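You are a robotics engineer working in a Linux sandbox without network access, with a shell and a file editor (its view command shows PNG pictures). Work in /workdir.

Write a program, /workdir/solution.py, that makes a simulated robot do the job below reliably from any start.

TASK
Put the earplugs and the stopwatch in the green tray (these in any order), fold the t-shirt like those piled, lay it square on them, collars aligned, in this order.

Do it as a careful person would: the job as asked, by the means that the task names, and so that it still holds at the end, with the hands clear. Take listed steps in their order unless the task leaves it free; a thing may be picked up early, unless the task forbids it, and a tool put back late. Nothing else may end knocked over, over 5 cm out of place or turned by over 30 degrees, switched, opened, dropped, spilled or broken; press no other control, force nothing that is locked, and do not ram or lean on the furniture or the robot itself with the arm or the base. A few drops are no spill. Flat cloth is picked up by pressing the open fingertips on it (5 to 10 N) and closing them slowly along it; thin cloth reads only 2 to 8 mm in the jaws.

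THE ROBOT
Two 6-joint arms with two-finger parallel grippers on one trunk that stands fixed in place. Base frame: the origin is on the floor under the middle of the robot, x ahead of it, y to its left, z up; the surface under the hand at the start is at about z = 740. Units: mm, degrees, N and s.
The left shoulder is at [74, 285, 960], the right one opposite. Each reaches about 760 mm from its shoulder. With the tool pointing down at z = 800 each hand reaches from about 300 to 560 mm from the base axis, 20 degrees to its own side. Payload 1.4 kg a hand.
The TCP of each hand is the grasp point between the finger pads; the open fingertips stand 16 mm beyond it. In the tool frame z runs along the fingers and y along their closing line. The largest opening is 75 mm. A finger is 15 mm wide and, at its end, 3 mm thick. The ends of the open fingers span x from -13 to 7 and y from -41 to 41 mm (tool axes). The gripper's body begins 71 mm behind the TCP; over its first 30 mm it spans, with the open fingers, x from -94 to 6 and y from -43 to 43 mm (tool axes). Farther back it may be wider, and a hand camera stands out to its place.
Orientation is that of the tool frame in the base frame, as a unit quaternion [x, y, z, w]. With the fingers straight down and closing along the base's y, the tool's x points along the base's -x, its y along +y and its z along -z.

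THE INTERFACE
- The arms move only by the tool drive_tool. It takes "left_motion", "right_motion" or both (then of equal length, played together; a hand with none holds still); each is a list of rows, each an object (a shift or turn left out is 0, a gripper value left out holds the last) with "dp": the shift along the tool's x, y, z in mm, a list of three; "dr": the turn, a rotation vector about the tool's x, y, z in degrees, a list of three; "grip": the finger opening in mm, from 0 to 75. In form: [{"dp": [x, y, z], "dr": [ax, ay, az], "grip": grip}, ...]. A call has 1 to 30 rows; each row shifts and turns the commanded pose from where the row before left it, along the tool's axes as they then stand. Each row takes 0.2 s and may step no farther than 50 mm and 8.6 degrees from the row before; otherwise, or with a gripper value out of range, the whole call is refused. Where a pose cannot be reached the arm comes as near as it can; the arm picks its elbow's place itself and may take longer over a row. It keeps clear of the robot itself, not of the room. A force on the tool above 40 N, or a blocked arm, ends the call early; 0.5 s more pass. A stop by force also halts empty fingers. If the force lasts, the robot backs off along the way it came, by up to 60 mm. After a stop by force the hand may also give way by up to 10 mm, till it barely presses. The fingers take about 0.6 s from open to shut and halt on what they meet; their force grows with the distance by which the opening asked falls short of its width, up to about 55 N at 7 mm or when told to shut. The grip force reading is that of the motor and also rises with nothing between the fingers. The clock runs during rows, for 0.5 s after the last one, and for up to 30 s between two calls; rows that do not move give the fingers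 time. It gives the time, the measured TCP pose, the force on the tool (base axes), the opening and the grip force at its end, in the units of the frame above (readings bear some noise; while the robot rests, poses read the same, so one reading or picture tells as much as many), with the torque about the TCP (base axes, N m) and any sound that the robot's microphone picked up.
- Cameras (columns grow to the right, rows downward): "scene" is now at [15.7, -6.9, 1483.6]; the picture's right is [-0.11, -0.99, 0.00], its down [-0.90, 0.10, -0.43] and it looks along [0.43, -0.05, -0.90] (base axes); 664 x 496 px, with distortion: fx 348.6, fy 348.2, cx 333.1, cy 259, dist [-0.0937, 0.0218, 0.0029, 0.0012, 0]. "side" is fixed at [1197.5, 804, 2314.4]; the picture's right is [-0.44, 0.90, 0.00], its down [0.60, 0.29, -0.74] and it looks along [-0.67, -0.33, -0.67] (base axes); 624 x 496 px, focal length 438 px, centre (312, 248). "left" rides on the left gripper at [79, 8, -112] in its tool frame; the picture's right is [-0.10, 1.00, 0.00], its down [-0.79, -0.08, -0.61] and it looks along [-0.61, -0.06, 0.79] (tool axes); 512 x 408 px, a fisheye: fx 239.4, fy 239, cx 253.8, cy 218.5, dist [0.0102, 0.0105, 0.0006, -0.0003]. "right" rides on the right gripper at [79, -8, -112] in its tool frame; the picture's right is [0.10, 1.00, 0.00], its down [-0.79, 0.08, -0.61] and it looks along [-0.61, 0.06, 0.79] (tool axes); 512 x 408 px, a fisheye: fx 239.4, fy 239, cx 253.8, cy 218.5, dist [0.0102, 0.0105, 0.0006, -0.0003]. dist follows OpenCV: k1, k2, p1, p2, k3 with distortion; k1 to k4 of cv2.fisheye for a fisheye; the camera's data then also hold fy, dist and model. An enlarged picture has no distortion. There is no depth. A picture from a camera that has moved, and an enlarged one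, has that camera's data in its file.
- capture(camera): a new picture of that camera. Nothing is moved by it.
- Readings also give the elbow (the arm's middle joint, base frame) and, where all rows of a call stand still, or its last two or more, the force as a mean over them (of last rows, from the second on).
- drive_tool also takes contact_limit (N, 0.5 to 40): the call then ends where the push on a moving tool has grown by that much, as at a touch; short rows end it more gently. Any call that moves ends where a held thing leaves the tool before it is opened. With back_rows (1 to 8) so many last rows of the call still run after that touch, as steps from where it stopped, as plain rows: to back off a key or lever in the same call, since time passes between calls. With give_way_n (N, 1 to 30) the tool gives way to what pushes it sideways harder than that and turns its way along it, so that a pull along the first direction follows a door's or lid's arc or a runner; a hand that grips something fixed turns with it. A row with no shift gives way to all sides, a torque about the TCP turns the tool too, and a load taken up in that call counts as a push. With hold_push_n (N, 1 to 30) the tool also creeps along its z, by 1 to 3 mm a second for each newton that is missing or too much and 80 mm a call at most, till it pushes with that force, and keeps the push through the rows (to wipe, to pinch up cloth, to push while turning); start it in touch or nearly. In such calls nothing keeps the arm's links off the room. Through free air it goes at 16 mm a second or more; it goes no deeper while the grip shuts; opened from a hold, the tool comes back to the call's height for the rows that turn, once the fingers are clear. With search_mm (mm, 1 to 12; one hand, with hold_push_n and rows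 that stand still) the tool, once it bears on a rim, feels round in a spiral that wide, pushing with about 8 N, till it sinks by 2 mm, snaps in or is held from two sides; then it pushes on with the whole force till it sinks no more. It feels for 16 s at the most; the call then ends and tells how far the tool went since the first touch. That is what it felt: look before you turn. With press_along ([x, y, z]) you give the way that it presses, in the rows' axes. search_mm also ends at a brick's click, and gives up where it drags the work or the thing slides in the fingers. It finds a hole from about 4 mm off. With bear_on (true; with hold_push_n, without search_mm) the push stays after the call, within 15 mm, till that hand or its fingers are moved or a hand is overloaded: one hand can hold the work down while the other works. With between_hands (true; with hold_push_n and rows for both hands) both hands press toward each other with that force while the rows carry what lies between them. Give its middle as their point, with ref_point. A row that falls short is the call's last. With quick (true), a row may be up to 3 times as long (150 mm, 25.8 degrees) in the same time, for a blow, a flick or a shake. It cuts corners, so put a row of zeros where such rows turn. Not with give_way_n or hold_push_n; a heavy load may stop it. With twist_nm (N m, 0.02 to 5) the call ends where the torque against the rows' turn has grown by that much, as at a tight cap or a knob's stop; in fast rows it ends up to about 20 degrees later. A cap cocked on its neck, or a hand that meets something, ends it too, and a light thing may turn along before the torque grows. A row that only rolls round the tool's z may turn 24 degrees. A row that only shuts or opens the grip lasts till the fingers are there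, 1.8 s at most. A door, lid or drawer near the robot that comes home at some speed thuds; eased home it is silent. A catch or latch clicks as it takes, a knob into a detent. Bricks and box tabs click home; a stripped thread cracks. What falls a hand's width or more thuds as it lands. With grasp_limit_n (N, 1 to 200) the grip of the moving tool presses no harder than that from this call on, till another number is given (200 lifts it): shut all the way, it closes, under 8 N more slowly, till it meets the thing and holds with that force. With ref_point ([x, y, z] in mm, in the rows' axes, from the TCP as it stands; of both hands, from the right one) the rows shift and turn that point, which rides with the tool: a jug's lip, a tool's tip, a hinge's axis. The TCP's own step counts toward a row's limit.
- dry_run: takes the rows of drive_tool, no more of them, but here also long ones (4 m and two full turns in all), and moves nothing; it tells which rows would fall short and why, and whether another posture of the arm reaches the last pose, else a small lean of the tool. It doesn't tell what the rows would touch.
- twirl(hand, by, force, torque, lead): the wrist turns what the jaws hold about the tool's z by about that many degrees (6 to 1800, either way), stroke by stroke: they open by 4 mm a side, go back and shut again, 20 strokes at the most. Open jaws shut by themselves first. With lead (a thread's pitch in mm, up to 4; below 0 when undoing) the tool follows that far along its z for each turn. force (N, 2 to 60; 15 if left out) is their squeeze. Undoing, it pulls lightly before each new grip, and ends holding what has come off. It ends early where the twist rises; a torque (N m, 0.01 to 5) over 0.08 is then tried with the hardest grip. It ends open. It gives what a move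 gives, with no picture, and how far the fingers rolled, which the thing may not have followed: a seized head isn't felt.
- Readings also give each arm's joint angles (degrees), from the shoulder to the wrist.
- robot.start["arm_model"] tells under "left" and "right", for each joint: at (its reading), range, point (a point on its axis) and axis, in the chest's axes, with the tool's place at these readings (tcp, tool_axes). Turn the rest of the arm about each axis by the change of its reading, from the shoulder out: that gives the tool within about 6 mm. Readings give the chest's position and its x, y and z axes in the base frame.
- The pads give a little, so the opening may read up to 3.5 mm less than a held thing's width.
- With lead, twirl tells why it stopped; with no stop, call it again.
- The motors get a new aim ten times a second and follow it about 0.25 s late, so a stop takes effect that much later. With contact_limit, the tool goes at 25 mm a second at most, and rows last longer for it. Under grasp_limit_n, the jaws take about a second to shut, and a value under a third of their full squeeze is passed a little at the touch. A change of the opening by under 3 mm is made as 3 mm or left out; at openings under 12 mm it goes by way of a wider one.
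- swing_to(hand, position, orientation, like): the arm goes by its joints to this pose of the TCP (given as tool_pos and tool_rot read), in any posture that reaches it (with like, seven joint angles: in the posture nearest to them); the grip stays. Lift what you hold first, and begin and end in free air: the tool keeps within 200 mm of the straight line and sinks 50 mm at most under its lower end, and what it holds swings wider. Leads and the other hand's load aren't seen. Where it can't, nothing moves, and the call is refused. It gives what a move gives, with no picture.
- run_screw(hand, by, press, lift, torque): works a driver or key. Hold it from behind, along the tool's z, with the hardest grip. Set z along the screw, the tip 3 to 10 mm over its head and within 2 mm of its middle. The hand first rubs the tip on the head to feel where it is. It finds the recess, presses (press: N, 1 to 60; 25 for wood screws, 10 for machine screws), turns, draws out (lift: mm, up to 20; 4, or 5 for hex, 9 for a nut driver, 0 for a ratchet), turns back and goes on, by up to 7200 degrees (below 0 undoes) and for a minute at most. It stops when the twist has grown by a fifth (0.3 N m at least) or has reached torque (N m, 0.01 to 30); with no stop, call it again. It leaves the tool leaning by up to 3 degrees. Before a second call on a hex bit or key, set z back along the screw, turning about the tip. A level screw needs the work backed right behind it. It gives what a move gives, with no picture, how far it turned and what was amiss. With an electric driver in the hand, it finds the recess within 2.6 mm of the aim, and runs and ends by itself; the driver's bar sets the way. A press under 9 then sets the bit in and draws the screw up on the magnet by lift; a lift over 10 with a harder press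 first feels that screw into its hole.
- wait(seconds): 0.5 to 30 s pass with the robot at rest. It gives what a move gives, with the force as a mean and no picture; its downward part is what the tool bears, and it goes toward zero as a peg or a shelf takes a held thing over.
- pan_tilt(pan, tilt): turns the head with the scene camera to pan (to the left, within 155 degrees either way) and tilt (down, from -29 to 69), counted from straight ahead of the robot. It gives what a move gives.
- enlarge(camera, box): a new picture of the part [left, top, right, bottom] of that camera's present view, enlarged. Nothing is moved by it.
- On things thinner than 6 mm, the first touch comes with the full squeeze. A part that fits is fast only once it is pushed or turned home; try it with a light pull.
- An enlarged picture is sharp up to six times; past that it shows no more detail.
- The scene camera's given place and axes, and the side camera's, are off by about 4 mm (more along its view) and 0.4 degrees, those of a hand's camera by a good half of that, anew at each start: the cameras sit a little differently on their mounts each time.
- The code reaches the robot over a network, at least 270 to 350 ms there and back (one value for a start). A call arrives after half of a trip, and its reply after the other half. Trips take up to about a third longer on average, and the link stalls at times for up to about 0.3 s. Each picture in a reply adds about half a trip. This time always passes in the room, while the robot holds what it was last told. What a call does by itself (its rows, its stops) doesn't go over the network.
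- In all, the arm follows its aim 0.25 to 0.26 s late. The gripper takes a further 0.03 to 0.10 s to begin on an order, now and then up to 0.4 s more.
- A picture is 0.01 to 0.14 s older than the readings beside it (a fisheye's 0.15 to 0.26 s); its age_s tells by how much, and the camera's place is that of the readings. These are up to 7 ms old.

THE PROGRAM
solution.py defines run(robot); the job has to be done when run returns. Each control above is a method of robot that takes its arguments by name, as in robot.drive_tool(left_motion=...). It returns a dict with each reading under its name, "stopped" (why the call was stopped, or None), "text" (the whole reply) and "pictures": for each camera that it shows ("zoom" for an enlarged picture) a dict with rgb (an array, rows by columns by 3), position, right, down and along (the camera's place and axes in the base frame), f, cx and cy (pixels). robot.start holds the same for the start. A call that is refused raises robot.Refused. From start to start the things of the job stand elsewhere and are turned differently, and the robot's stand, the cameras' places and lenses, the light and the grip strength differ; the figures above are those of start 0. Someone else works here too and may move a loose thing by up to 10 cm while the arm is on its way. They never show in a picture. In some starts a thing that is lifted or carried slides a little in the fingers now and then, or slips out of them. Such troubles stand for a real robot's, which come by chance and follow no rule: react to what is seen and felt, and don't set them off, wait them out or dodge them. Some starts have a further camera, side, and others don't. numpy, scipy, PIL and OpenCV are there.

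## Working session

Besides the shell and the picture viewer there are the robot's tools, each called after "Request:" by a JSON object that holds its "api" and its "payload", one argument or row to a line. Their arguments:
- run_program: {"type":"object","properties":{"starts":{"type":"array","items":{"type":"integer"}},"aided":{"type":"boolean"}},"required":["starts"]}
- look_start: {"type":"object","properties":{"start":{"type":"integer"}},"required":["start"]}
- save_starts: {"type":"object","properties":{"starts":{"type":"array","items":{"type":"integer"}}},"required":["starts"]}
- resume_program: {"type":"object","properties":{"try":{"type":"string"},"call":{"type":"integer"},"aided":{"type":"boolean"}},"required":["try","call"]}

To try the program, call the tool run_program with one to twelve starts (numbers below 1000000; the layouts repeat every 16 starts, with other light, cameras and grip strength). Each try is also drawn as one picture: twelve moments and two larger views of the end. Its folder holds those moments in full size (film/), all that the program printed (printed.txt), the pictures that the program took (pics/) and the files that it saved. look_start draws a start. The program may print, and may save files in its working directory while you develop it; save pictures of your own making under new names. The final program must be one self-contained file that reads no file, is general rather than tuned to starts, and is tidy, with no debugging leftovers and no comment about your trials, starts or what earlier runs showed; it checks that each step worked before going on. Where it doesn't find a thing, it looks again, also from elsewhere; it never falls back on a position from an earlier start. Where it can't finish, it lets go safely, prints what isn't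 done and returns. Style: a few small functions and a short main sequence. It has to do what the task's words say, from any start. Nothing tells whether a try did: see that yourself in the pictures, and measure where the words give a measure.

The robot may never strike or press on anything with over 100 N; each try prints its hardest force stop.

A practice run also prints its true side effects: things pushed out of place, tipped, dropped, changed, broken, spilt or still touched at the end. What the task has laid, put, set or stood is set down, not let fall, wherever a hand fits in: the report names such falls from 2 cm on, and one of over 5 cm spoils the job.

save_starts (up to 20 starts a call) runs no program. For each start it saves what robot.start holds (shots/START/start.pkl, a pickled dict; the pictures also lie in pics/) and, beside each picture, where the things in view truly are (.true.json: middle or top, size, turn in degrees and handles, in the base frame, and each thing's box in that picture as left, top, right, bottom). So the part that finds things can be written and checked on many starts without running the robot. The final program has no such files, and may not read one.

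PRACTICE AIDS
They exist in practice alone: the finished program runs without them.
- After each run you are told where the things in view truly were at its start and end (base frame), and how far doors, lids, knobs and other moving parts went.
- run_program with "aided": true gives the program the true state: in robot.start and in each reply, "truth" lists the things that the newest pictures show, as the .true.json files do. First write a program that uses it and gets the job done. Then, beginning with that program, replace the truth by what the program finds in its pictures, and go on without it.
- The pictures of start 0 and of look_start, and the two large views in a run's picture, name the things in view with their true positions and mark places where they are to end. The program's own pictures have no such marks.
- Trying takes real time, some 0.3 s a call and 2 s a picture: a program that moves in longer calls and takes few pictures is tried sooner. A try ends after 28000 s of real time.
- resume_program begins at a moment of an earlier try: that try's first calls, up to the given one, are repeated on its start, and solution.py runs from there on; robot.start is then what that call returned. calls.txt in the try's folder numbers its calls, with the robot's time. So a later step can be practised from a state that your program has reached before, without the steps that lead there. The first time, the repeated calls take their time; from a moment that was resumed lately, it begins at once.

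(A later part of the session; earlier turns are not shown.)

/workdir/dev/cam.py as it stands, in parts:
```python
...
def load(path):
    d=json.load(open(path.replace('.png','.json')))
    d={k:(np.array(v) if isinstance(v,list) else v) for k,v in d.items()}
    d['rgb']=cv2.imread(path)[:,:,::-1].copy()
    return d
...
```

View /workdir/view/a.png

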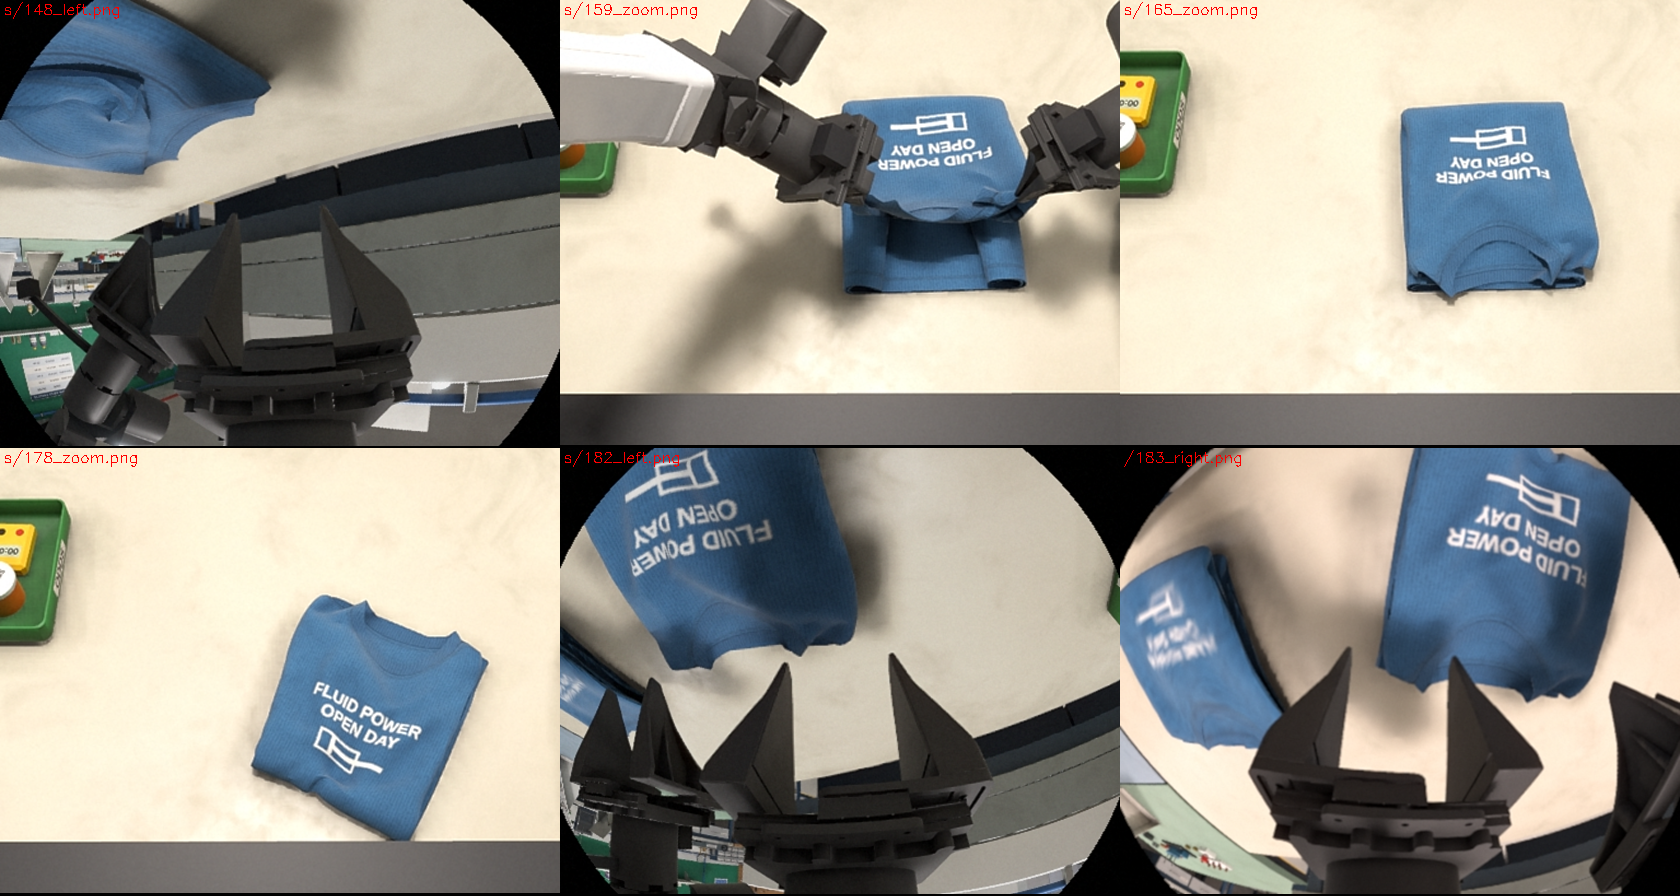

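```bash
cd /workdir/dev; python - <<'E'
import json, glob
for run in ('021',):
  for d in sorted(glob.glob(f'/workdir/runs/{run}_start*')):
    L=json.load(open(d+'/log.json'))
    print(d[-2:], [e['gap'] for e in L if e['tag']=='pinch<carry' and e['gap']<15], end='; ')
E
echo; for s in 36 43 45 46; do echo -n "$s: "; ls ../runs/021_start$s/pics | grep -E '(left|right).png' | grep -v ^000 | head -11| sed 's/.png//;s/_left/l/;s/_right/r/' | tr '\n' ' '; echo; done;  ls ../runs/021_start46/pics | grep png | sed -n '48,58p' | tr '\n' ' '
```

```text
32 [9.2, 8.8]; 33 [7.7, 9.0]; 34 [4.6, 8.9, 4.8, 8.9, 5.0, 8.9]; 36 [8.0, 9.4]; 37 [8.8, 9.7]; 39 [9.6, 8.2]; 42 [8.2, 8.6]; 43 [8.6, 9.0]; 44 [9.2, 9.8]; 45 [7.8, 9.4]; 46 [9.5, 6.6]; 47 [7.8, 9.4]; 
36: 019r 021r 048l 050l 057l 079r 081r 085r 087r 089r 114l 
43: 019r 021r 046l 049l 055l 077r 079r 103l 105l 111l 126l 
45: 019r 021r 045l 047l 054l 075r 077r 080r 103l 105l 111l 
46: 019r 022r 046l 048l 055l 076r 078r 101l 103l 119l 132l 
116_zoom.png 117_zoom.png 119_left.png 129_zoom.png 132_left.png 147_zoom.png 149_right.png 158_zoom.png 161_left.png 162_right.png 168_zoom.png 
```

```bash
cd /workdir/dev; cat mk.sh; wc -l f/*; cat f/1_arm.py
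```

```text
cd /workdir/dev; cat f/1_arm.py f/2_see.py f/3_things.py f/4_cloth.py f/9_debug.py > ../solution.py
  343 f/1_arm.py
  206 f/2_see.py
  213 f/3_things.py
  309 f/4_cloth.py
   50 f/9_debug.py
 1121 total
"""Puts the earplugs and the stopwatch in the tray, then folds the t-shirt and lays it on the pile.

Places are in the base frame (mm) and angles in degrees. A hand's place is the middle between its fingertips.
"""
import re
from collections import namedtuple

import cv2
import numpy as np
from scipy.ndimage import binary_fill_holes, map_coordinates
from scipy.optimize import least_squares
from scipy.spatial.transform import Rotation

X, Y, UP = np.eye(3)
SIDES = {'left': 1, 'right': -1}
TABLE, CLOTH, PILE_TOP = 740., 742., 783.
OBSTACLES = {}  # name: middle, half size and top of a thing that has been seen


class Unfinished(Exception):
    """A step could not be done."""


# ---------------------------------------------------------------- geometry

def unit(degrees):
    a = np.radians(degrees)
    return np.stack([np.cos(a), np.sin(a), 0 * a], -1)


def heading(d):
    return np.degrees(np.arctan2(d[..., 1], d[..., 0]))


def left_of(d):
    return np.cross(UP, d)


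def at_z(p, z=CLOTH):
    return np.array([p[0], p[1], z])


def distance(p, q):
    return np.hypot(p[0] - q[0], p[1] - q[1])


def turn(axis, degrees=1.):
    return Rotation.from_rotvec(axis * np.asarray(degrees, float)[..., None], degrees=True).as_matrix()


def rotvec(rot):
    return Rotation.from_matrix(rot).as_rotvec(degrees=True)


def angle(a, b):
    return np.degrees(np.arccos(((a * b).sum((-2, -1)) / 2 - .5).clip(-1, 1)))


def tool(yaw=0, lean=0):
    """Orientation of a hand that faces yaw, its fingertips level and leaning that way."""
    return turn(UP, yaw) @ turn(Y, 180 - lean)


def leaning(yaw, lean, toward):
    """Orientation of a hand that faces yaw while its fingers lean toward another heading."""
    return turn(np.cross(unit(toward), UP), lean) @ tool(yaw)


# ---------------------------------------------------------------- model of the arms

BASE = {hand: np.array([60., 300. * side, 960.]) for hand, side in SIDES.items()}
SHOULDER, UPPER_ARM, FOREARM, WRIST_LINK = 20., 264., 252.2, 74.
TIP = np.array([-3., 0., 16.])  # from the TCP, in tool axes
WRIST = TIP + [44., 0., 166.3]
LOW, HIGH = np.array([[-88., -88., -90., -72., -86., -116.], [88., 118., 159., 99.5, 86., 116.]])
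STIFF = np.array([80., 80., 80., 10., 10., 10.])  # N m per radian
PLAY = np.array([.45, 1.2, .9, 1.1, .8, .8])  # by this much friction holds each joint back
REACH = 772
PLATE_FRONT, PLATE_SIDE, PLATE_TOP = 164, 440, 867
BALLS = np.array([(-44, 0, -130), (-44, 0, -90), (-70, 25, -70), (-70, -25, -70), (-15, 25, -70), (-15, -25, -70),
                  (-15, 20, -25), (-15, -20, -25), (-3, 20, 5), (-3, -20, 5), (82, 0, -115), (40, 0, -113)]) - TIP
RADII = np.array([50] * 5 + [58] + [50] * 4 + [52] * 2 + [40] * 2 + [28] * 4 + [22, 22, 12, 12, 24, 10])
PARK = {'left': (np.array([250., 550, 930]), tool(50)), 'right': (np.array([220., -620, 930]), tool(-60))}


def inverse(hand, tip, rots):
    """Joint angles for each orientation, and the least margin that they leave to the arm's limits."""
    rots = rots.reshape(-1, 3, 3)
    wrist = tip - rots @ WRIST - BASE[hand]
    out, x, z = unit(heading(wrist)), rots[:, :, 0], rots[:, :, 2]
    pitch = np.arctan2(-z[:, 2], (z * out).sum(1))
    ahead, high = (wrist * out).sum(1) - SHOULDER - WRIST_LINK * np.cos(pitch), wrist[:, 2] + WRIST_LINK * np.sin(pitch)
    span = np.hypot(ahead, high)
    bend = np.arccos(np.clip((span ** 2 - UPPER_ARM ** 2 - FOREARM ** 2) / (2 * UPPER_ARM * FOREARM), -1, 1))
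    lift = np.arctan2(ahead, high) - np.arctan2(FOREARM * np.sin(bend), UPPER_ARM + FOREARM * np.cos(bend))
    unrolled = -out * np.sin(pitch)[:, None] - UP * np.cos(pitch)[:, None]
    roll = np.arctan2((np.cross(z, unrolled) * x).sum(1), (unrolled * x).sum(1))
    sway = np.arcsin((z * left_of(out)).sum(1).clip(-1, 1))
    q = np.c_[heading(wrist), np.degrees(np.c_[lift, bend, np.pi / 2 + pitch - lift - bend, sway, roll])]
    return q, np.minimum(np.minimum(q - LOW, HIGH - q).min(1), (UPPER_ARM + FOREARM - span) * .4)


def solve(hand, tip, rot):
    return inverse(hand, tip, rot)[0][0]


def forward(hand, q):
    """The hand's place and orientation and the places of shoulder, elbow and wrist, for each row of joint angles."""
    q = np.atleast_2d(q)
    out = unit(q[:, 0])
    joints = [BASE[hand] + SHOULDER * out]
    for length, slope in zip((UPPER_ARM, FOREARM, WRIST_LINK), np.radians(np.cumsum(q[:, 1:4], 1)).T):
        joints.append(joints[-1] + length * (out * np.sin(slope)[:, None] + UP * np.cos(slope)[:, None]))
    rots = turn(UP, q[:, 0]) @ turn(Y, q[:, 1:4].sum(1)) @ turn(X, -q[:, 4]) @ turn(UP, q[:, 5])
    return joints[-1] + rots @ WRIST, rots, np.stack(joints, 1)


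def levers(hand, q):
    """How far the fingertips rise (m) for a radian of each joint."""
    heights = forward(hand, q + np.r_[np.zeros((1, 6)), np.eye(6) * .01])[0][:, 2]
    return (heights[1:] - heights[0]) / np.radians(.01) / 1000


def bearing(hand, q, force):
    """What to add to the joints' aim so that the soft arm presses down with this force, within a safe offset."""
    lever = levers(hand, q)
    return np.degrees(-min(force, .056 / (lever ** 2 / STIFF).sum()) * lever / STIFF)


def hull(opening):
    """Corners of the fingers, the gripper and its camera, from the fingertips in tool axes."""
    g = opening / 2
    rings = [(16, -13, 7, g + 3.5), (-10, -34, 7, g + 8.5), (-37, -55, 7, g + 12.5), (-59, -94, 7, 62),
             (-85, -94, 7, 43), (-109, -90, 15, 32), (-174, -76, -12, 32)]
    body = [(x, y, z) for z, back, front, half in rings for x in (back, front) for y in (-half, half)]
    camera = [(x, y, z) for x in (66, 98) for y in (-16, 16) for z in (-130, -98)]
    return np.array(body + camera + [(35, 0, -112)]) - TIP


def clearance(tip, rots, opening, sink):
    """Least distance of the hand from the robot's plate (after sinking by sink), the table and the obstacles."""
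    x, y, z = np.moveaxis(rots @ hull(opening).T + np.reshape(tip, (-1, 3, 1)), 1, 0)
    room = np.maximum(np.maximum(x - PLATE_FRONT, abs(y) - PLATE_SIDE), z - sink - PLATE_TOP).min(1)
    x, y, z = x[:, 8:], y[:, 8:], z[:, 8:]
    room = np.minimum(room, z.min(1) - TABLE - 8)
    for middle, half, top in OBSTACLES.values():
        beside = np.maximum(abs(x - middle[0]) - half[0], abs(y - middle[1]) - half[1])
        room = np.minimum(room, np.maximum(beside, z - top).min(1))
    return room


def elbow_room(hand, q, tip, rots):
    """Distance by which the hand and its camera clear their own upper arm."""
    slope, out = np.radians(q[:, 1:2]), unit(q[:, 0])
    arm = (out * np.sin(slope) + UP * np.cos(slope))[:, None]
    parts = (tip - BASE[hand] - SHOULDER * out)[:, None] + BALLS[2:11] @ rots.transpose(0, 2, 1)
    along = (parts * arm).sum(-1, keepdims=True).clip(0, UPPER_ARM)
    return (np.linalg.norm(parts - along * arm, axis=-1) - RADII[-10:-1] - ([60] * 8 + [40])).min(1)


def apart(left, right):
    """Least distance between the two arms at these joint angles."""
    def balls(hand, q):
        tips, rots, p = forward(hand, q)
        links = [p[:, i:i + 1] + (p[:, i + 1:i + 2] - p[:, i:i + 1]) * np.arange(0, 1, .2)[:, None] for i in (0, 1)]
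        return np.concatenate([*links, p[:, 2:], tips[:, None] + BALLS @ rots.transpose(0, 2, 1)], 1).astype(np.float32)

    a, b = balls('left', left), balls('right', right)
    squares = (a * a).sum(-1)[:, :, None] + (b * b).sum(-1)[:, None] - 2 * a @ b.transpose(0, 2, 1)
    return (np.sqrt(squares.clip(0)) - RADII[:, None] - RADII).min((1, 2))


def other(hand):
    return 'right' if hand == 'left' else 'left'


def strain(hand, tip, rots, margin=6, opening=45, sink=0, beside=None):
    """Joint angles for each orientation, and a price for nearing limits, obstacles or the other arm's angles beside."""
    q, room = inverse(hand, tip, rots)
    free = np.minimum(clearance(tip, rots, opening, sink), elbow_room(hand, q, tip, rots))
    price = 20 * (np.maximum(margin - room, 0) + np.maximum(6 - free, 0))
    if beside is not None:
        price += 3 * np.maximum(46 - apart(**{hand: q, other(hand): beside}), 0)
    return q, price


def spread_turns(count, most):
    axes = np.random.default_rng(0).normal(size=(count, 3))
    return turn(axes / np.linalg.norm(axes, axis=1)[:, None], most * np.linspace(0, 1, count) ** .7)


NUDGES = spread_turns(2500, 120), spread_turns(500, 24), spread_turns(500, 6)


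def nearest(hand, tip, like, **limits):
    """The orientation that reaches tip freely and is least turned from like."""
    best = like
    for nudges in NUDGES:
        rots = nudges @ best
        best = rots[np.argmin(strain(hand, tip, rots, **limits)[1] + angle(rots, like))]
    return best


def postures(tips, likes, **limits):
    """Joint angles that bring each hand to its tip, near its liked orientation and clear of the other hand."""
    q = {}
    for hand in 2 * sorted(tips, reverse=True):
        if hand not in q or len(q) == 2 and apart(**q)[0] < 44:
            q[hand] = solve(hand, tips[hand], nearest(hand, tips[hand], likes[hand], beside=q.get(other(hand)), **limits))
    return q


# ---------------------------------------------------------------- driving the arms

class Arms:
    """Moves the arms through stations. A station maps hands to joint aims and may set 'grip', 'step' (mm) and 'rows'."""

    def __init__(self, robot):
        self.robot, self.last, self.view = robot, robot.start, None
        self.aim = {hand: self.joints(hand) for hand in SIDES}

    def pose(self, hand):
        rot = Rotation.from_quat(self.last[hand + '_tool_rot']).as_matrix()
        return self.last[hand + '_tool_pos'] + rot @ TIP, rot

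    def joints(self, hand):
        return solve(hand, *self.pose(hand))

    def gap(self, hand):
        return self.last[hand + '_finger_gap']

    def steered(self, hand, q):
        """The aim that brings the sticky joints from where they are to q."""
        now = self.joints(hand)
        lag, way = self.aim[hand] - now, np.sign(q - now)
        return np.where(abs(q - now) < .1, self.aim[hand], q + np.where(way * lag > .5 * PLAY, lag, way * PLAY))

    def rows(self, station, hands):
        """The rows that lead from the present aims to the station's, which become the aims."""
        ends, count = {hand: station.get(hand, self.aim[hand]) for hand in hands}, station.get('rows', 1)
        for hand in hands:
            tips, rots, _ = forward(hand, np.linspace(self.aim[hand], ends[hand], 9))
            shift = np.linalg.norm(np.diff(tips, axis=0), axis=1).max() / station.get('step', 44)
            count = max(count, int(np.ceil(8 * max(shift, angle(rots[:-1], rots[1:]).max() / 8.2))))
        rows = [{} for _ in range(count)]
        for hand in hands:
            tips, rots, _ = forward(hand, np.linspace(self.aim[hand], ends[hand], count + 1))
            for row, shift, a, b in zip(rows, np.diff(tips - rots @ TIP, axis=0), rots, rots[1:]):
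                row[hand] = {'dp': (a.T @ shift).tolist(), 'dr': rotvec(a.T @ b).tolist()}
            if 'grip' in station and hand in station:
                rows[0][hand]['grip'] = float(station['grip'])
        self.aim.update(ends)
        return rows

    def go(self, *stations, **options):
        """Plays the stations and tells whether all went well. One that is out of reach is skipped."""
        hands = [hand for hand in SIDES if any(hand in station for station in stations)]
        rows = [(i, row) for i, station in enumerate(stations) for row in self.rows(station, hands)]
        for first in range(0, len(rows) if hands else 0, 30):
            part = rows[first:first + 30]
            self.last = self.robot.drive_tool(**{hand + '_motion': [row[hand] for _, row in part] for hand in hands}, **options)
            short = re.search(r'out of reach.*?row (\d+)', self.last['text'])
            if self.last['stopped'] or short:
                self.aim.update({hand: self.joints(hand) for hand in hands})
                if short:
                    self.go(*stations[part[min(int(short[1]), len(part)) - 1][0] + 1:], **options)
                return False
        return True

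    def path(self, ways, end=None, likes=None, step=35, opening=10):
        """Stations along each hand's way, in the orientations likes or else turning evenly toward end."""
        def rot(hand, q):
            return forward(hand, q)[1][0]

        q, lead, stations = {hand: self.joints(hand) for hand in ways}, dict.fromkeys(ways, 0), []
        count = len(next(iter(ways.values())))
        if not likes:
            last = postures({h: way[-1] for h, way in ways.items()}, end or {h: rot(h, q[h]) for h in ways}, opening=opening)
        for i in range(count):
            like = {h: likes[h][i] if likes else rot(h, q[h]) @ turn(rotvec(rot(h, q[h]).T @ rot(h, last[h])), 1 / (count - i))
                    for h in ways}
            was, q = q, postures({h: way[i] for h, way in ways.items()}, like, opening=opening)
            lead = {h: np.clip(lead[h] + 2 * (q[h] - was[h]), -PLAY, PLAY) for h in ways}
            stations.append({'step': step, **{h: q[h] + lead[h] for h in ways}})
        return stations

    def follow(self, ways, **manner):
        return self.go(*self.path(ways, **manner))

    def settle(self, hand, tip, rot, step=8, tries=1):
        """Brings a hand to rest as exactly as can be at a pose close by."""
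        q = postures({hand: tip}, {hand: rot}, margin=2, opening=self.gap(hand))[hand]
        for _ in range(tries):
            if not self.go({hand: self.steered(hand, q), 'step': step}, {'rows': 1}) or np.linalg.norm(self.pose(hand)[0] - tip) < 4.5:
                break

    def travel(self, goals, **more):
        """Takes the hands through free air to their joint aims, in the order that keeps the arms farthest apart."""
        def room(order):
            at, least = dict(self.aim), 55
            for move in order:
                least = min(least, apart(**{h: np.linspace(at[h], move.get(h, at[h]), 12) for h in SIDES}).min())
                at.update(move)
            return least

        singly = [{hand: q} for hand, q in goals.items()]
        order = max([goals], singly, singly[::-1], key=room)
        if not any(self.go(*[{**move, **more} for move in order], {'rows': 1}) for _ in range(2)):
            raise Unfinished('an arm is blocked')

    def park(self, hands):
        self.travel({hand: solve(hand, *PARK[hand]) for hand in hands})

    def clear_view(self):
        """Swings the arms out of the way and turns the head to the table."""
        for hand, (tip, rot) in PARK.items():
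            self.last = self.robot.swing_to(hand=hand, position=(tip - rot @ TIP).tolist(),
                                            orientation=Rotation.from_matrix(rot).as_quat().tolist())
            self.aim[hand] = self.joints(hand) if self.last['stopped'] else solve(hand, tip, rot)
        self.robot.pan_tilt(pan=0, tilt=62)
        self.view = self.capture('scene')

    def capture(self, camera):
        return self.robot.capture(camera=camera)['pictures'][camera]

    def look(self, middle, half):
        """An enlarged picture, by the head's camera, of the table within half (x, y) of middle."""
        seen = project(self.view, [at_z(middle, TABLE) + [half[0] * i, half[1] * j, 0] for i in (-1, 1) for j in (-1, 1)])
        size = self.view['rgb'].shape[1::-1]
        box = np.r_[seen.min(0).clip(0, size), seen.max(0).clip(0, size)].astype(int)
        return self.robot.enlarge(camera='scene', box=box.tolist())['pictures']['zoom']

    def let_go(self):
        """Lowers whatever a hand still holds till it touches, then opens and lifts the hand."""
        for hand in SIDES:
            self.aim[hand] = self.joints(hand)
        holding = [hand for hand in SIDES if self.gap(hand) < 30 or self.last[hand + '_grasp_force'] > 5]
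        if holding:
            self.go(*self.path({hand: [at_z(self.pose(hand)[0], TABLE + 10)] for hand in holding}), contact_limit=10)
            self.go({**{hand: self.joints(hand) for hand in holding}, 'grip': 70, 'rows': 4})
            self.follow({hand: [at_z(self.pose(hand)[0], PILE_TOP + 90)] for hand in holding})
```

```bash
cd /workdir/dev; cat f/2_see.py
```

```text
# ---------------------------------------------------------------- seeing

CELL = 1.5
GRID = np.stack(np.meshgrid(np.arange(140., 880, CELL), np.arange(-720., 720, CELL), indexing='ij'), -1)
WHOLE_TABLE = (510, 0), (340, 690)
HALVES = ((510, 280), (340, 400)), ((510, -280), (340, 400))
SHIRT_PLACE = (480, 10), (310, 410)
COMPASS = unit(np.arange(0., 360, 3))[:, :2].T


def project(pic, points):
    """The pixels at which a picture shows these points."""
    x, y, z = np.moveaxis((np.asarray(points, float) - pic['position']) @ np.c_[pic['right'], pic['down'], pic['along']], -1, 0)
    k = pic.get('dist')
    if pic.get('model') == 'fisheye':
        r = np.hypot(x, y) + 1e-9
        t = np.arctan2(r, z)
        scale = t * np.polyval(np.r_[k[::-1], 1], t * t) / r
        u, v = x * scale, y * scale
    else:
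        u, v = x / z, y / z
        if k is not None:
            r2 = u * u + v * v
            scale = 1 + k[0] * r2 + k[1] * r2 ** 2 + k[4] * r2 ** 3
            u, v = u * scale + 2 * k[2] * u * v + k[3] * (r2 + 2 * u * u), v * scale + k[2] * (r2 + 2 * v * v) + 2 * k[3] * u * v
    return np.stack([pic['f'] * u + pic['cx'], pic.get('fy', pic['f']) * v + pic['cy']], -1)


def rays(pic, pixels):
    """The directions in which a hand's fisheye sees these pixels."""
    p = (pixels - [pic['cx'], pic['cy']]) / [pic['f'], pic['fy']]
    seen = t = np.linalg.norm(p, axis=1) + 1e-9
    for _ in range(6):
        t = seen / np.polyval(np.r_[pic['dist'][::-1], 1], t * t)
    return np.c_[p * (np.sin(t) / seen)[:, None], np.cos(t)] @ np.array([pic['right'], pic['down'], pic['along']])


def grid_pixels(pic, z):
    return project(pic, np.insert(GRID, 2, z, -1)).astype(np.float32)


def plan(pic, z):
    """The picture's colours at the places of GRID on the level z."""
    return cv2.remap(cv2.GaussianBlur(pic['rgb'], (0, 0), .6), grid_pixels(pic, z), None, cv2.INTER_LINEAR).astype(np.float32)


def morph(mask, how, radius):
    disc = cv2.getStructuringElement(cv2.MORPH_ELLIPSE, (2 * radius + 1,) * 2)
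    return cv2.morphologyEx(mask.astype(np.uint8), how, disc) > 0


def patches(mask, least):
    """The connected parts of a plan that cover at least so many square mm, the largest first."""
    _, labels, stats, _ = cv2.connectedComponentsWithStats(mask.astype(np.uint8), connectivity=4)
    return [labels == i for i in np.argsort(-stats[:, 4]) if i and stats[i, 4] * CELL ** 2 >= least]


def blue(rgb):
    r, g, b = np.moveaxis(rgb, -1, 0)
    return cv2.morphologyEx((((b - r) / (b + r + 12) > .2) & (b > g)).astype(np.uint8), cv2.MORPH_OPEN, np.ones((3, 3))) > 0


def solid(mask):
    return binary_fill_holes(morph(mask, cv2.MORPH_CLOSE, 4))


def search(arms, name, spot, place=WHOLE_TABLE):
    """What spot finds in a picture from the head or, failing that, in wider ones and those from each hand."""
    for view in (place, WHOLE_TABLE, *HALVES):
        found = spot(arms.look(*view))
        if found is not None:
            return found
    for hand, side in SIDES.items():
        for y in (420, 150):
            arms.travel(postures({hand: np.array([450., y * side, 920])}, {hand: tool(0, 25)}))
            found = spot(arms.capture(hand))
            arms.park([hand])
            if found is not None:
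                return found
    raise Unfinished(f'cannot find the {name}')


def hand_error(arms, hand, outline, z=CLOTH + 2):
    """Shift and turn of the true hand against its reading, from how its camera sees the shirt's known outline."""
    pic, tip = arms.capture(hand), arms.pose(hand)[0]
    rgb = cv2.GaussianBlur(pic['rgb'], (0, 0), .8).astype(np.float32)
    cloth = morph(blue(rgb), cv2.MORPH_CLOSE, 6)
    bare = ~cloth & (rgb[..., 0] > .5 * np.percentile(rgb[..., 0][~cloth], 85))
    border = cloth & ~morph(cloth, cv2.MORPH_ERODE, 1) & morph(bare, cv2.MORPH_DILATE, 3)
    sight = rays(pic, np.argwhere(border)[:, ::-1].astype(float))
    outside, inside = (cv2.distanceTransform(mask.astype(np.uint8), cv2.DIST_L2, 5) for mask in (~outline, outline))
    field = CELL * cv2.GaussianBlur(outside - inside, (0, 0), 1).astype(float)

    def landing(error):
        rot = turn(error[3:])
        eye, ray = tip + error[:3] + rot @ (pic['position'] - tip), sight @ rot.T
        far = (z - eye[2]) / np.minimum(ray[:, 2], -.05)
        p = eye[:2] + far[:, None] * ray[:, :2]
        return map_coordinates(field, ((p - GRID[0, 0]) / CELL).T, order=1, mode='nearest'), p, far

    error, spread = np.zeros(6), np.array([7., 7, 6, 3, 3, 3])
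    off, p, far = landing(error)
    keep = (far < 520) & (sight[:, 2] < -.3) & (p[:, 0] > 150) & (abs(off) < 15 + .12 * far)
    sight, weight = sight[keep], 240 * np.sqrt(-sight[keep, 2]) / far[keep]
    if len(sight) < 60:
        return error
    for scale in (12, 8, 5, 3, 2, 2, 1.5, 1.5, 1.5):
        miss = landing(error)[0] * weight
        slope = np.stack([landing(error + step)[0] * weight - miss for step in np.eye(6) * .2], 1) / .2
        trust = .1 / (scale ** 2 + miss ** 2) / (1 + (miss / scale / 3) ** 2)
        error = error - np.linalg.solve(slope.T * trust @ slope + np.diag(spread ** -2), slope.T @ (trust * miss) + error / spread ** 2)
    return error * ((abs(landing(error)[0] * weight) < 2).mean() > .4)


# ---------------------------------------------------------------- outlines of cloth

def extreme(points, direction):
    along = points @ direction[:2]
    return at_z(points[along > along.max() - 2.5].mean(0))


def rim(outline, u, v, along):
    """The outline's point on the side v, that far along u."""
    points = GRID[outline]
    off = abs(points @ u[:2] - along)
    return at_z(u * along + v * (points[off < off.min() + 6] @ v[:2]).max())


def end_line(outline, middle, u):
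    """How far along u the middle part of the outline reaches."""
    points = GRID[outline]
    return np.percentile(points[abs((points - middle[:2]) @ left_of(u)[:2]) < 62] @ u[:2], 99.8)


def long_axis(outline, u, first, last):
    """Far end, direction and width of a shape that lies roughly along u, from these shares of its two sides."""
    points = GRID[outline]
    along, across = points @ u[:2], points @ left_of(u)[:2]
    cuts = along.min() + np.linspace(first, last, 30) * np.ptp(along)
    sides = np.array([(across[abs(along - cut) < 2].max(), across[abs(along - cut) < 2].min()) for cut in cuts])
    middle = u * cuts.mean() + left_of(u) * sides.mean()
    u = unit(heading(u) + np.degrees(np.arctan(np.polyfit(cuts, sides.mean(1), 1)[0])))
    return at_z(middle + u * ((points @ u[:2]).max() - middle @ u)), u, np.ptp(sides.mean(0))


Flat = namedtuple('Flat', 'hem u span')  # middle of the hem, direction to the collar, half the span of the sleeves
Packet = namedtuple('Packet', 'middle u length width')  # u points to the collar
SHIRT_LENGTH, HEM_TO_CUFF = 487, 386


def flat_frame(outline):
    u = X
    for _ in range(3):
        left, right = (extreme(GRID[outline], .26 * u + side * left_of(u)) for side in (1, -1))
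        u = unit(heading(left - right) - 90)
    return Flat((left + right) / 2 - HEM_TO_CUFF * u, u, distance(left, right) / 2)


def with_hem(outline, flat):
    """The outline carried on behind the robot's plate, down to the hem."""
    along, across = (GRID - flat.hem[:2]) @ flat.u[:2], GRID @ left_of(flat.u)[:2]
    band = across[outline & (along > 30) & (along < max(40, along[outline].min() + 10))]
    return outline & (along > 30) | (along > 0) & (along <= 30) & (across > band.min()) & (across < band.max())


def packet(outline, roughly):
    """The tightest box round the folded shirt, whose collar points to about that heading."""
    def ends(u, share):
        return np.percentile(GRID[outline] @ np.c_[u, left_of(u)][:2], [share, 100 - share], axis=0)

    u = min(unit(roughly + np.arange(-44., 45)), key=lambda u: np.prod(np.diff(ends(u, 1), axis=0)))
    low, high = ends(u, .2)
    return Packet(at_z((low + high) / 2 @ [u, left_of(u)]), u, *(high - low))


def find_pile(arms):
    """The pile of folded shirts and the part of the table that it hides. It is the printed cloth farthest to the right."""
    def spot(pic):
        found = [solid(patch) for patch in patches(blue(plan(pic, PILE_TOP - 15)), 25000)
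                 if (binary_fill_holes(patch) & ~patch).sum() > 200]
        outline = min(found, key=lambda patch: GRID[patch][:, 1].mean(), default=None)
        return None if outline is None or outline.sum() * CELL ** 2 > 65000 else outline

    middle = GRID[search(arms, 'pile', spot)].mean(0)
    outline, u = search(arms, 'pile', spot, (middle, (200, 200))), X
    for _ in range(3):
        end, u, width = long_axis(outline, u, .15, .8)
    length = SHIRT_LENGTH / 2
    middle = at_z(end + u * (np.percentile(GRID[outline] @ u[:2], 98) - end @ u - length / 2 + 15), PILE_TOP)
    OBSTACLES['pile'] = middle, (130, 120), PILE_TOP + 2
    return Packet(middle, u, length, width)


def cloth_patches(pic, pile, z):
    """The patches of cloth in a picture that don't belong to the pile."""
    along, across = np.moveaxis((GRID - pile.middle[:2]) @ np.c_[pile.u, left_of(pile.u)][:2], -1, 0)
    return patches(blue(plan(pic, z)) & ~((abs(along - 10) < 150) & (across < 116)), 300)


def find_shirt(arms, pile, z=CLOTH + 2):
    def spot(pic):
        return next((solid(patch) for patch in cloth_patches(pic, pile, z) if patch.sum() * CELL ** 2 > 25000), None)

    return search(arms, 't-shirt', spot, SHIRT_PLACE)
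```

```bash
cd /workdir/dev; cat f/3_things.py
```

```text
# ---------------------------------------------------------------- the small things and the tray

Thing = namedtuple('Thing', 'name hues vivid height body lid grip slot')  # only the round jar has a lid
Spot = namedtuple('Spot', 'foot yaw')
Hold = namedtuple('Hold', 'foot twist lean')


def block(*levels):
    """Corners of a block from its half length, half width, height and chamfer at several levels."""
    return np.array([(i * (x - a), j * (y - b), z) for x, y, z, cut in levels
                     for a, b in ((cut, 0), (0, cut)) for i in (1, -1) for j in (1, -1)], float)


def drum(radius, *levels):
    return np.concatenate([unit(np.arange(0., 360, 10)) * radius + UP * z for z in levels])


EARPLUGS = Thing('earplugs', (8, 35), .35, 44, drum(23.5, 0, 36), drum(24.5, 36, 44), grip=18, slot=-43)
STOPWATCH = Thing('stopwatch', (36, 68), .4, 20, block((33, 25, 3, 3), (33, 25, 17, 3), (30, 22, 20, 3)), None, 6, 34)
TRAY = Thing('green tray', (90, 160), .25, 35, block((88, 58, 0, 7), (90, 60, 35, 7)), None, 0, 0)
TRAY_FLOOR, TRAY_INSIDE = 4, (80, 50)


def hull_area(pixels):
    return cv2.contourArea(cv2.convexHull(pixels.astype(np.float32)))


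def fit(pic, thing, patch, start, unsure):
    """The spot at which a thing would show as this patch of pixels, if any. Its level may be off by about unsure (mm)."""
    border = cv2.findContours(patch, cv2.RETR_EXTERNAL, cv2.CHAIN_APPROX_NONE)[0][0][:, 0]
    border = border[::1 + len(border) // 120]

    def shown(shape, p):
        return project(pic, shape @ turn(UP, p[3]).T + p[:3])

    def outside(shape, p):
        return (border @ COMPASS - (shown(shape, p) @ COMPASS).max(0)).max(1)

    def misfit(p):
        off = outside(thing.body, p) if thing.lid is None else np.maximum(outside(thing.body, p), -outside(thing.lid, p))
        return np.r_[off + p[4], [(p[2] - TABLE) / unsure, p[4] / .3] * 4]

    away = unit(heading(start - pic['position'][:2]))[:2]
    starts = [[*(start + away * i * 8 * (thing is EARPLUGS)), TABLE, i * 45, 0] for i in range(4)]
    best = min((least_squares(misfit, p, loss='soft_l1', max_nfev=30) for p in starts), key=lambda result: result.cost)
    area = hull_area(shown(thing.body, best.x))
    if thing.lid is not None:
        area = hull_area(shown(np.r_[thing.body, thing.lid], best.x)) - hull_area(shown(thing.lid, best.x))
    if DEBUG is not None: DEBUG.append((Spot(best.x[:3], best.x[3]), np.mean(abs(best.fun) < 2 + np.ptp(border, axis=0).max() / 50), border, patch.sum() / area))
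    if np.mean(abs(best.fun) < 2 + np.ptp(border, axis=0).max() / 50) > .6 and .3 < patch.sum() / area < 1.5:
        return Spot(best.x[:3], (best.x[3] + 90) % 180 - 90)
    return None
DEBUG = None

def locate(pic, thing, near=None, unsure=.1):
    """The spot of a thing in a picture: the largest patch within reach that has its colour and shape."""
    rgb = cv2.GaussianBlur(pic['rgb'], (0, 0), .7).astype(np.float32)
    white = np.median(rgb[rgb.min(2) >= np.percentile(rgb.min(2), 80)], 0)
    hue, vivid, light = np.moveaxis(cv2.cvtColor(rgb / white, cv2.COLOR_RGB2HSV), -1, 0)
    mask = (hue > thing.hues[0]) & (hue < thing.hues[1]) & (vivid > thing.vivid) & (light > .13)
    labels = cv2.connectedComponents(morph(mask, cv2.MORPH_CLOSE, 1).astype(np.uint8))[1].astype(np.float32)
    seen = cv2.remap(labels, grid_pixels(pic, TABLE + thing.height / 3), None, cv2.INTER_NEAREST).astype(int)
    for label in np.argsort(-np.bincount(seen.ravel())[1:])[:6] + 1:
        points, patch = GRID[seen == label], (labels == label).astype(np.uint8)
        if len(points) < 25 or np.ptp(points @ COMPASS, axis=0).max() < .5 * np.ptp(thing.body):
            continue
        if thing.lid is None:
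            cv2.fillConvexPoly(patch, cv2.convexHull(cv2.findNonZero(patch)), 1)
        spot = fit(pic, thing, patch, points.mean(0), unsure)
        if spot and min(distance(spot.foot, base) for base in BASE.values()) < REACH - 20:
            if near is None or distance(spot.foot, near) < 140:
                return spot
    return None


def find(arms, thing, place=WHOLE_TABLE):
    """Where a thing stands, from a look at the table and a closer one; it is noted as an obstacle."""
    rough = search(arms, thing.name, lambda pic: locate(pic, thing), place)
    spot = locate(arms.look(rough.foot, (thing.body.max() + 60,) * 2), thing, rough.foot) or rough
    half = (thing.body @ turn(UP, spot.yaw).T).max(0)[:2] + 5 if thing is TRAY else (45, 45)
    OBSTACLES[thing.name] = spot.foot, half, TABLE + thing.height + 4
    return spot


def hold_pose(hand, thing, foot, twist, lean):
    """The pose in which a hand takes a thing, twisted from the arm's heading. A flat hand takes it higher and deeper."""
    yaw = heading(foot - BASE[hand]) + twist
    deep = np.sign(lean) * np.interp(abs(lean), (0, 44), (0, 8))
    high = np.minimum(thing.grip + np.interp(abs(lean), (0, 44, 60), (0, 5, 24)), thing.height - 4)
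    return foot + unit(yaw) * deep[..., None] + UP * high[..., None], tool(yaw, lean)


def choose_holds(hand, thing, spot, goal, like):
    """The hold for taking a thing and one for setting it down level at goal."""
    twists, leans = np.arange(-112., 113, 4), np.arange(-20., 61, 2)
    twist, lean = (grid.ravel() for grid in np.meshgrid(twists, leans, indexing='ij'))

    def prices(at, any_way, like):
        tips, rots = hold_pose(hand, thing, at_z(at.foot, TABLE), twist, lean)
        q, price = strain(hand, tips, rots, margin=3, opening=75)
        askew = abs((heading(at.foot - BASE[hand]) + twist - at.yaw + 90) % 180 - 90) * (not any_way)
        price += np.minimum(askew * (1 + askew / 8), 200 + 20 * (90 - askew)) + np.maximum(45 - q[:, 2], 0)
        return (price + .15 * angle(rots, like) + .05 * abs(twist)).reshape(len(twists), -1)

    here, there = prices(spot, thing is EARPLUGS, like), prices(goal, False, tool(goal.yaw))
    total = here[:, :, None] + there.min(0) + (leans[:, None] - leans) ** 2 / 6
    i, j, k = np.unravel_index(total.argmin(), total.shape)
    return Hold(spot.foot, twists[i], leans[j]), Hold(goal.foot, twists[there[:, k].argmin()], leans[k])


def take(arms, hand, thing, spot, goal):
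    """Closes in on a thing under the hand's own camera and grips it. Gives the two holds and the foot's place in the hand."""
    close, rot = False, tool(heading(spot.foot - BASE[hand]), 10)
    for _ in range(7):
        first, last = choose_holds(hand, thing, spot, goal, rot)
        tip, rot = hold_pose(hand, thing, *first)
        now = arms.pose(hand)
        off = distance(tip, now[0]) + angle(rot, now[1])
        if close and off < 20:
            arms.settle(hand, (tip + at_z(tip, now[0][2])) / 2, rot)
            arms.settle(hand, tip, rot, tries=3)
            if np.linalg.norm(arms.pose(hand)[0] - tip) < 12:
                arms.go({hand: arms.aim[hand], 'grip': 0, 'rows': 6}, grasp_limit_n=30)
            tip, rot = arms.pose(hand)
            return (first, last, (spot.foot - tip) @ rot * [1, 0, 1]) if 35 < arms.gap(hand) < 72 else None
        if close and off >= 50:
            arms.follow({hand: [now[0] + UP * 50]}, opening=75)
        close = off < 50
        if close:
            arms.settle(hand, at_z(tip, spot.foot[2] + thing.height + 18), rot, step=16)
        else:
            arms.travel(postures({hand: at_z(tip, TABLE + 90)}, {hand: rot}, opening=75), grip=75)
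        spot = locate(arms.capture(hand), thing, spot.foot, unsure=5)
        if spot is None:
            break
    return None


def held_pose(hand, hold, grip):
    rot = tool(heading(hold.foot - BASE[hand]) + hold.twist, hold.lean)
    return hold.foot - rot @ grip, rot


def bring(arms, hand, first, last, grip):
    """Swings the held thing low over the table, and over what is in its way. Tells whether it is still held."""
    ends = [(heading(h.foot - BASE[hand]), distance(h.foot, BASE[hand]), h.twist, h.lean) for h in (first, last)]
    poses = []
    for way, far, twist, lean in np.linspace(*ends, int(distance(first.foot, last.foot) / 40) + 2):
        p = BASE[hand] + unit(way) * far
        under = [top for middle, half, top in OBSTACLES.values() if (abs(p - middle)[:2] < np.add(half, 75)).all()]
        poses.append(held_pose(hand, Hold(at_z(p, max([TABLE + 14, *under]) + 18), twist, lean), grip))
    tips, rots = zip(*poses)
    arms.go(*arms.path({hand: tips}, likes={hand: rots}, step=30, opening=50), {'rows': 1})
    return arms.gap(hand) > 35


def set_down(arms, hand, hold, grip):
    """Lowers the held thing till it bears lightly on what is under it. Tells whether it got all the way down."""
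    tip, rot = held_pose(hand, hold, grip)
    arms.settle(hand, at_z(tip, arms.pose(hand)[0][2]), rot)
    arms.settle(hand, tip + UP * 18, rot, step=10)
    q = solve(hand, tip - UP * 8, rot)
    arms.go({hand: arms.steered(hand, q) + bearing(hand, q, 1.5), 'step': 6}, {'rows': 2})
    return arms.pose(hand)[0][2] < tip[2] + 17


def withdraw(arms, hand):
    """Opens the fingers a little where they are, lifts them clear and parks the hand."""
    arms.go({hand: arms.joints(hand), 'grip': np.clip(arms.gap(hand) + 16, 64, 75), 'rows': 4}, grasp_limit_n=200)
    tip = arms.pose(hand)[0]
    arms.follow({hand: [tip + UP * 25, at_z(tip, max(tip[2] + 60, TABLE + 115))]}, step=20, opening=64)
    arms.park([hand])


def move(arms, hand, thing, spot, goal, outline):
    """Takes a thing and sets it down at goal. If it lands on something else in the tray, it is put back."""
    first, last, grip = take(arms, hand, thing, spot, goal) or [None] * 3
    if first and bring(arms, hand, first, last, grip):
        if hand == 'right':
            set_down(arms, hand, last, grip)
        elif not set_down(arms, hand, last._replace(foot=last.foot - hand_error(arms, hand, outline)[:3]), grip):
            if bring(arms, hand, last, first, grip):
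                set_down(arms, hand, first, grip)
    withdraw(arms, hand)


def stow(arms, thing, pile):
    """Gets a thing into the tray. If only the right hand reaches it, that hand first sets it down beside the shirt."""
    place = WHOLE_TABLE
    for tries_left in range(8, -1, -1):
        tray, spot = find(arms, TRAY), find(arms, thing, place)
        del OBSTACLES[thing.name]
        if (abs((spot.foot - tray.foot) @ turn(UP, tray.yaw))[:2] < TRAY_INSIDE).all():
            return
        if not tries_left:
            raise Unfinished(f'cannot get the {thing.name} into the tray')
        outline = find_shirt(arms, pile)
        flat = flat_frame(outline)
        if distance(spot.foot, BASE['left']) < max(560, distance(spot.foot, BASE['right'])):
            hand, goal = 'left', Spot(tray.foot + unit(tray.yaw) * thing.slot + UP * TRAY_FLOOR, tray.yaw)
        else:
            beside = at_z(rim(outline, flat.u, left_of(flat.u), flat.hem @ flat.u + 82) + left_of(flat.u) * 50, TABLE)
            hand, goal = 'right', Spot(beside, heading(beside - BASE['right']))
        move(arms, hand, thing, spot, goal, with_hem(outline, flat))
        place = goal.foot, (130, 130)


def stow_things(arms, pile):
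    """Takes the nearer and taller thing first, so that it isn't in the way of the other."""
    order = sorted((EARPLUGS, STOPWATCH), key=lambda thing: distance(find(arms, thing).foot, BASE['right']) - 3 * thing.height)
    for thing in order:
        stow(arms, thing, pile)
```

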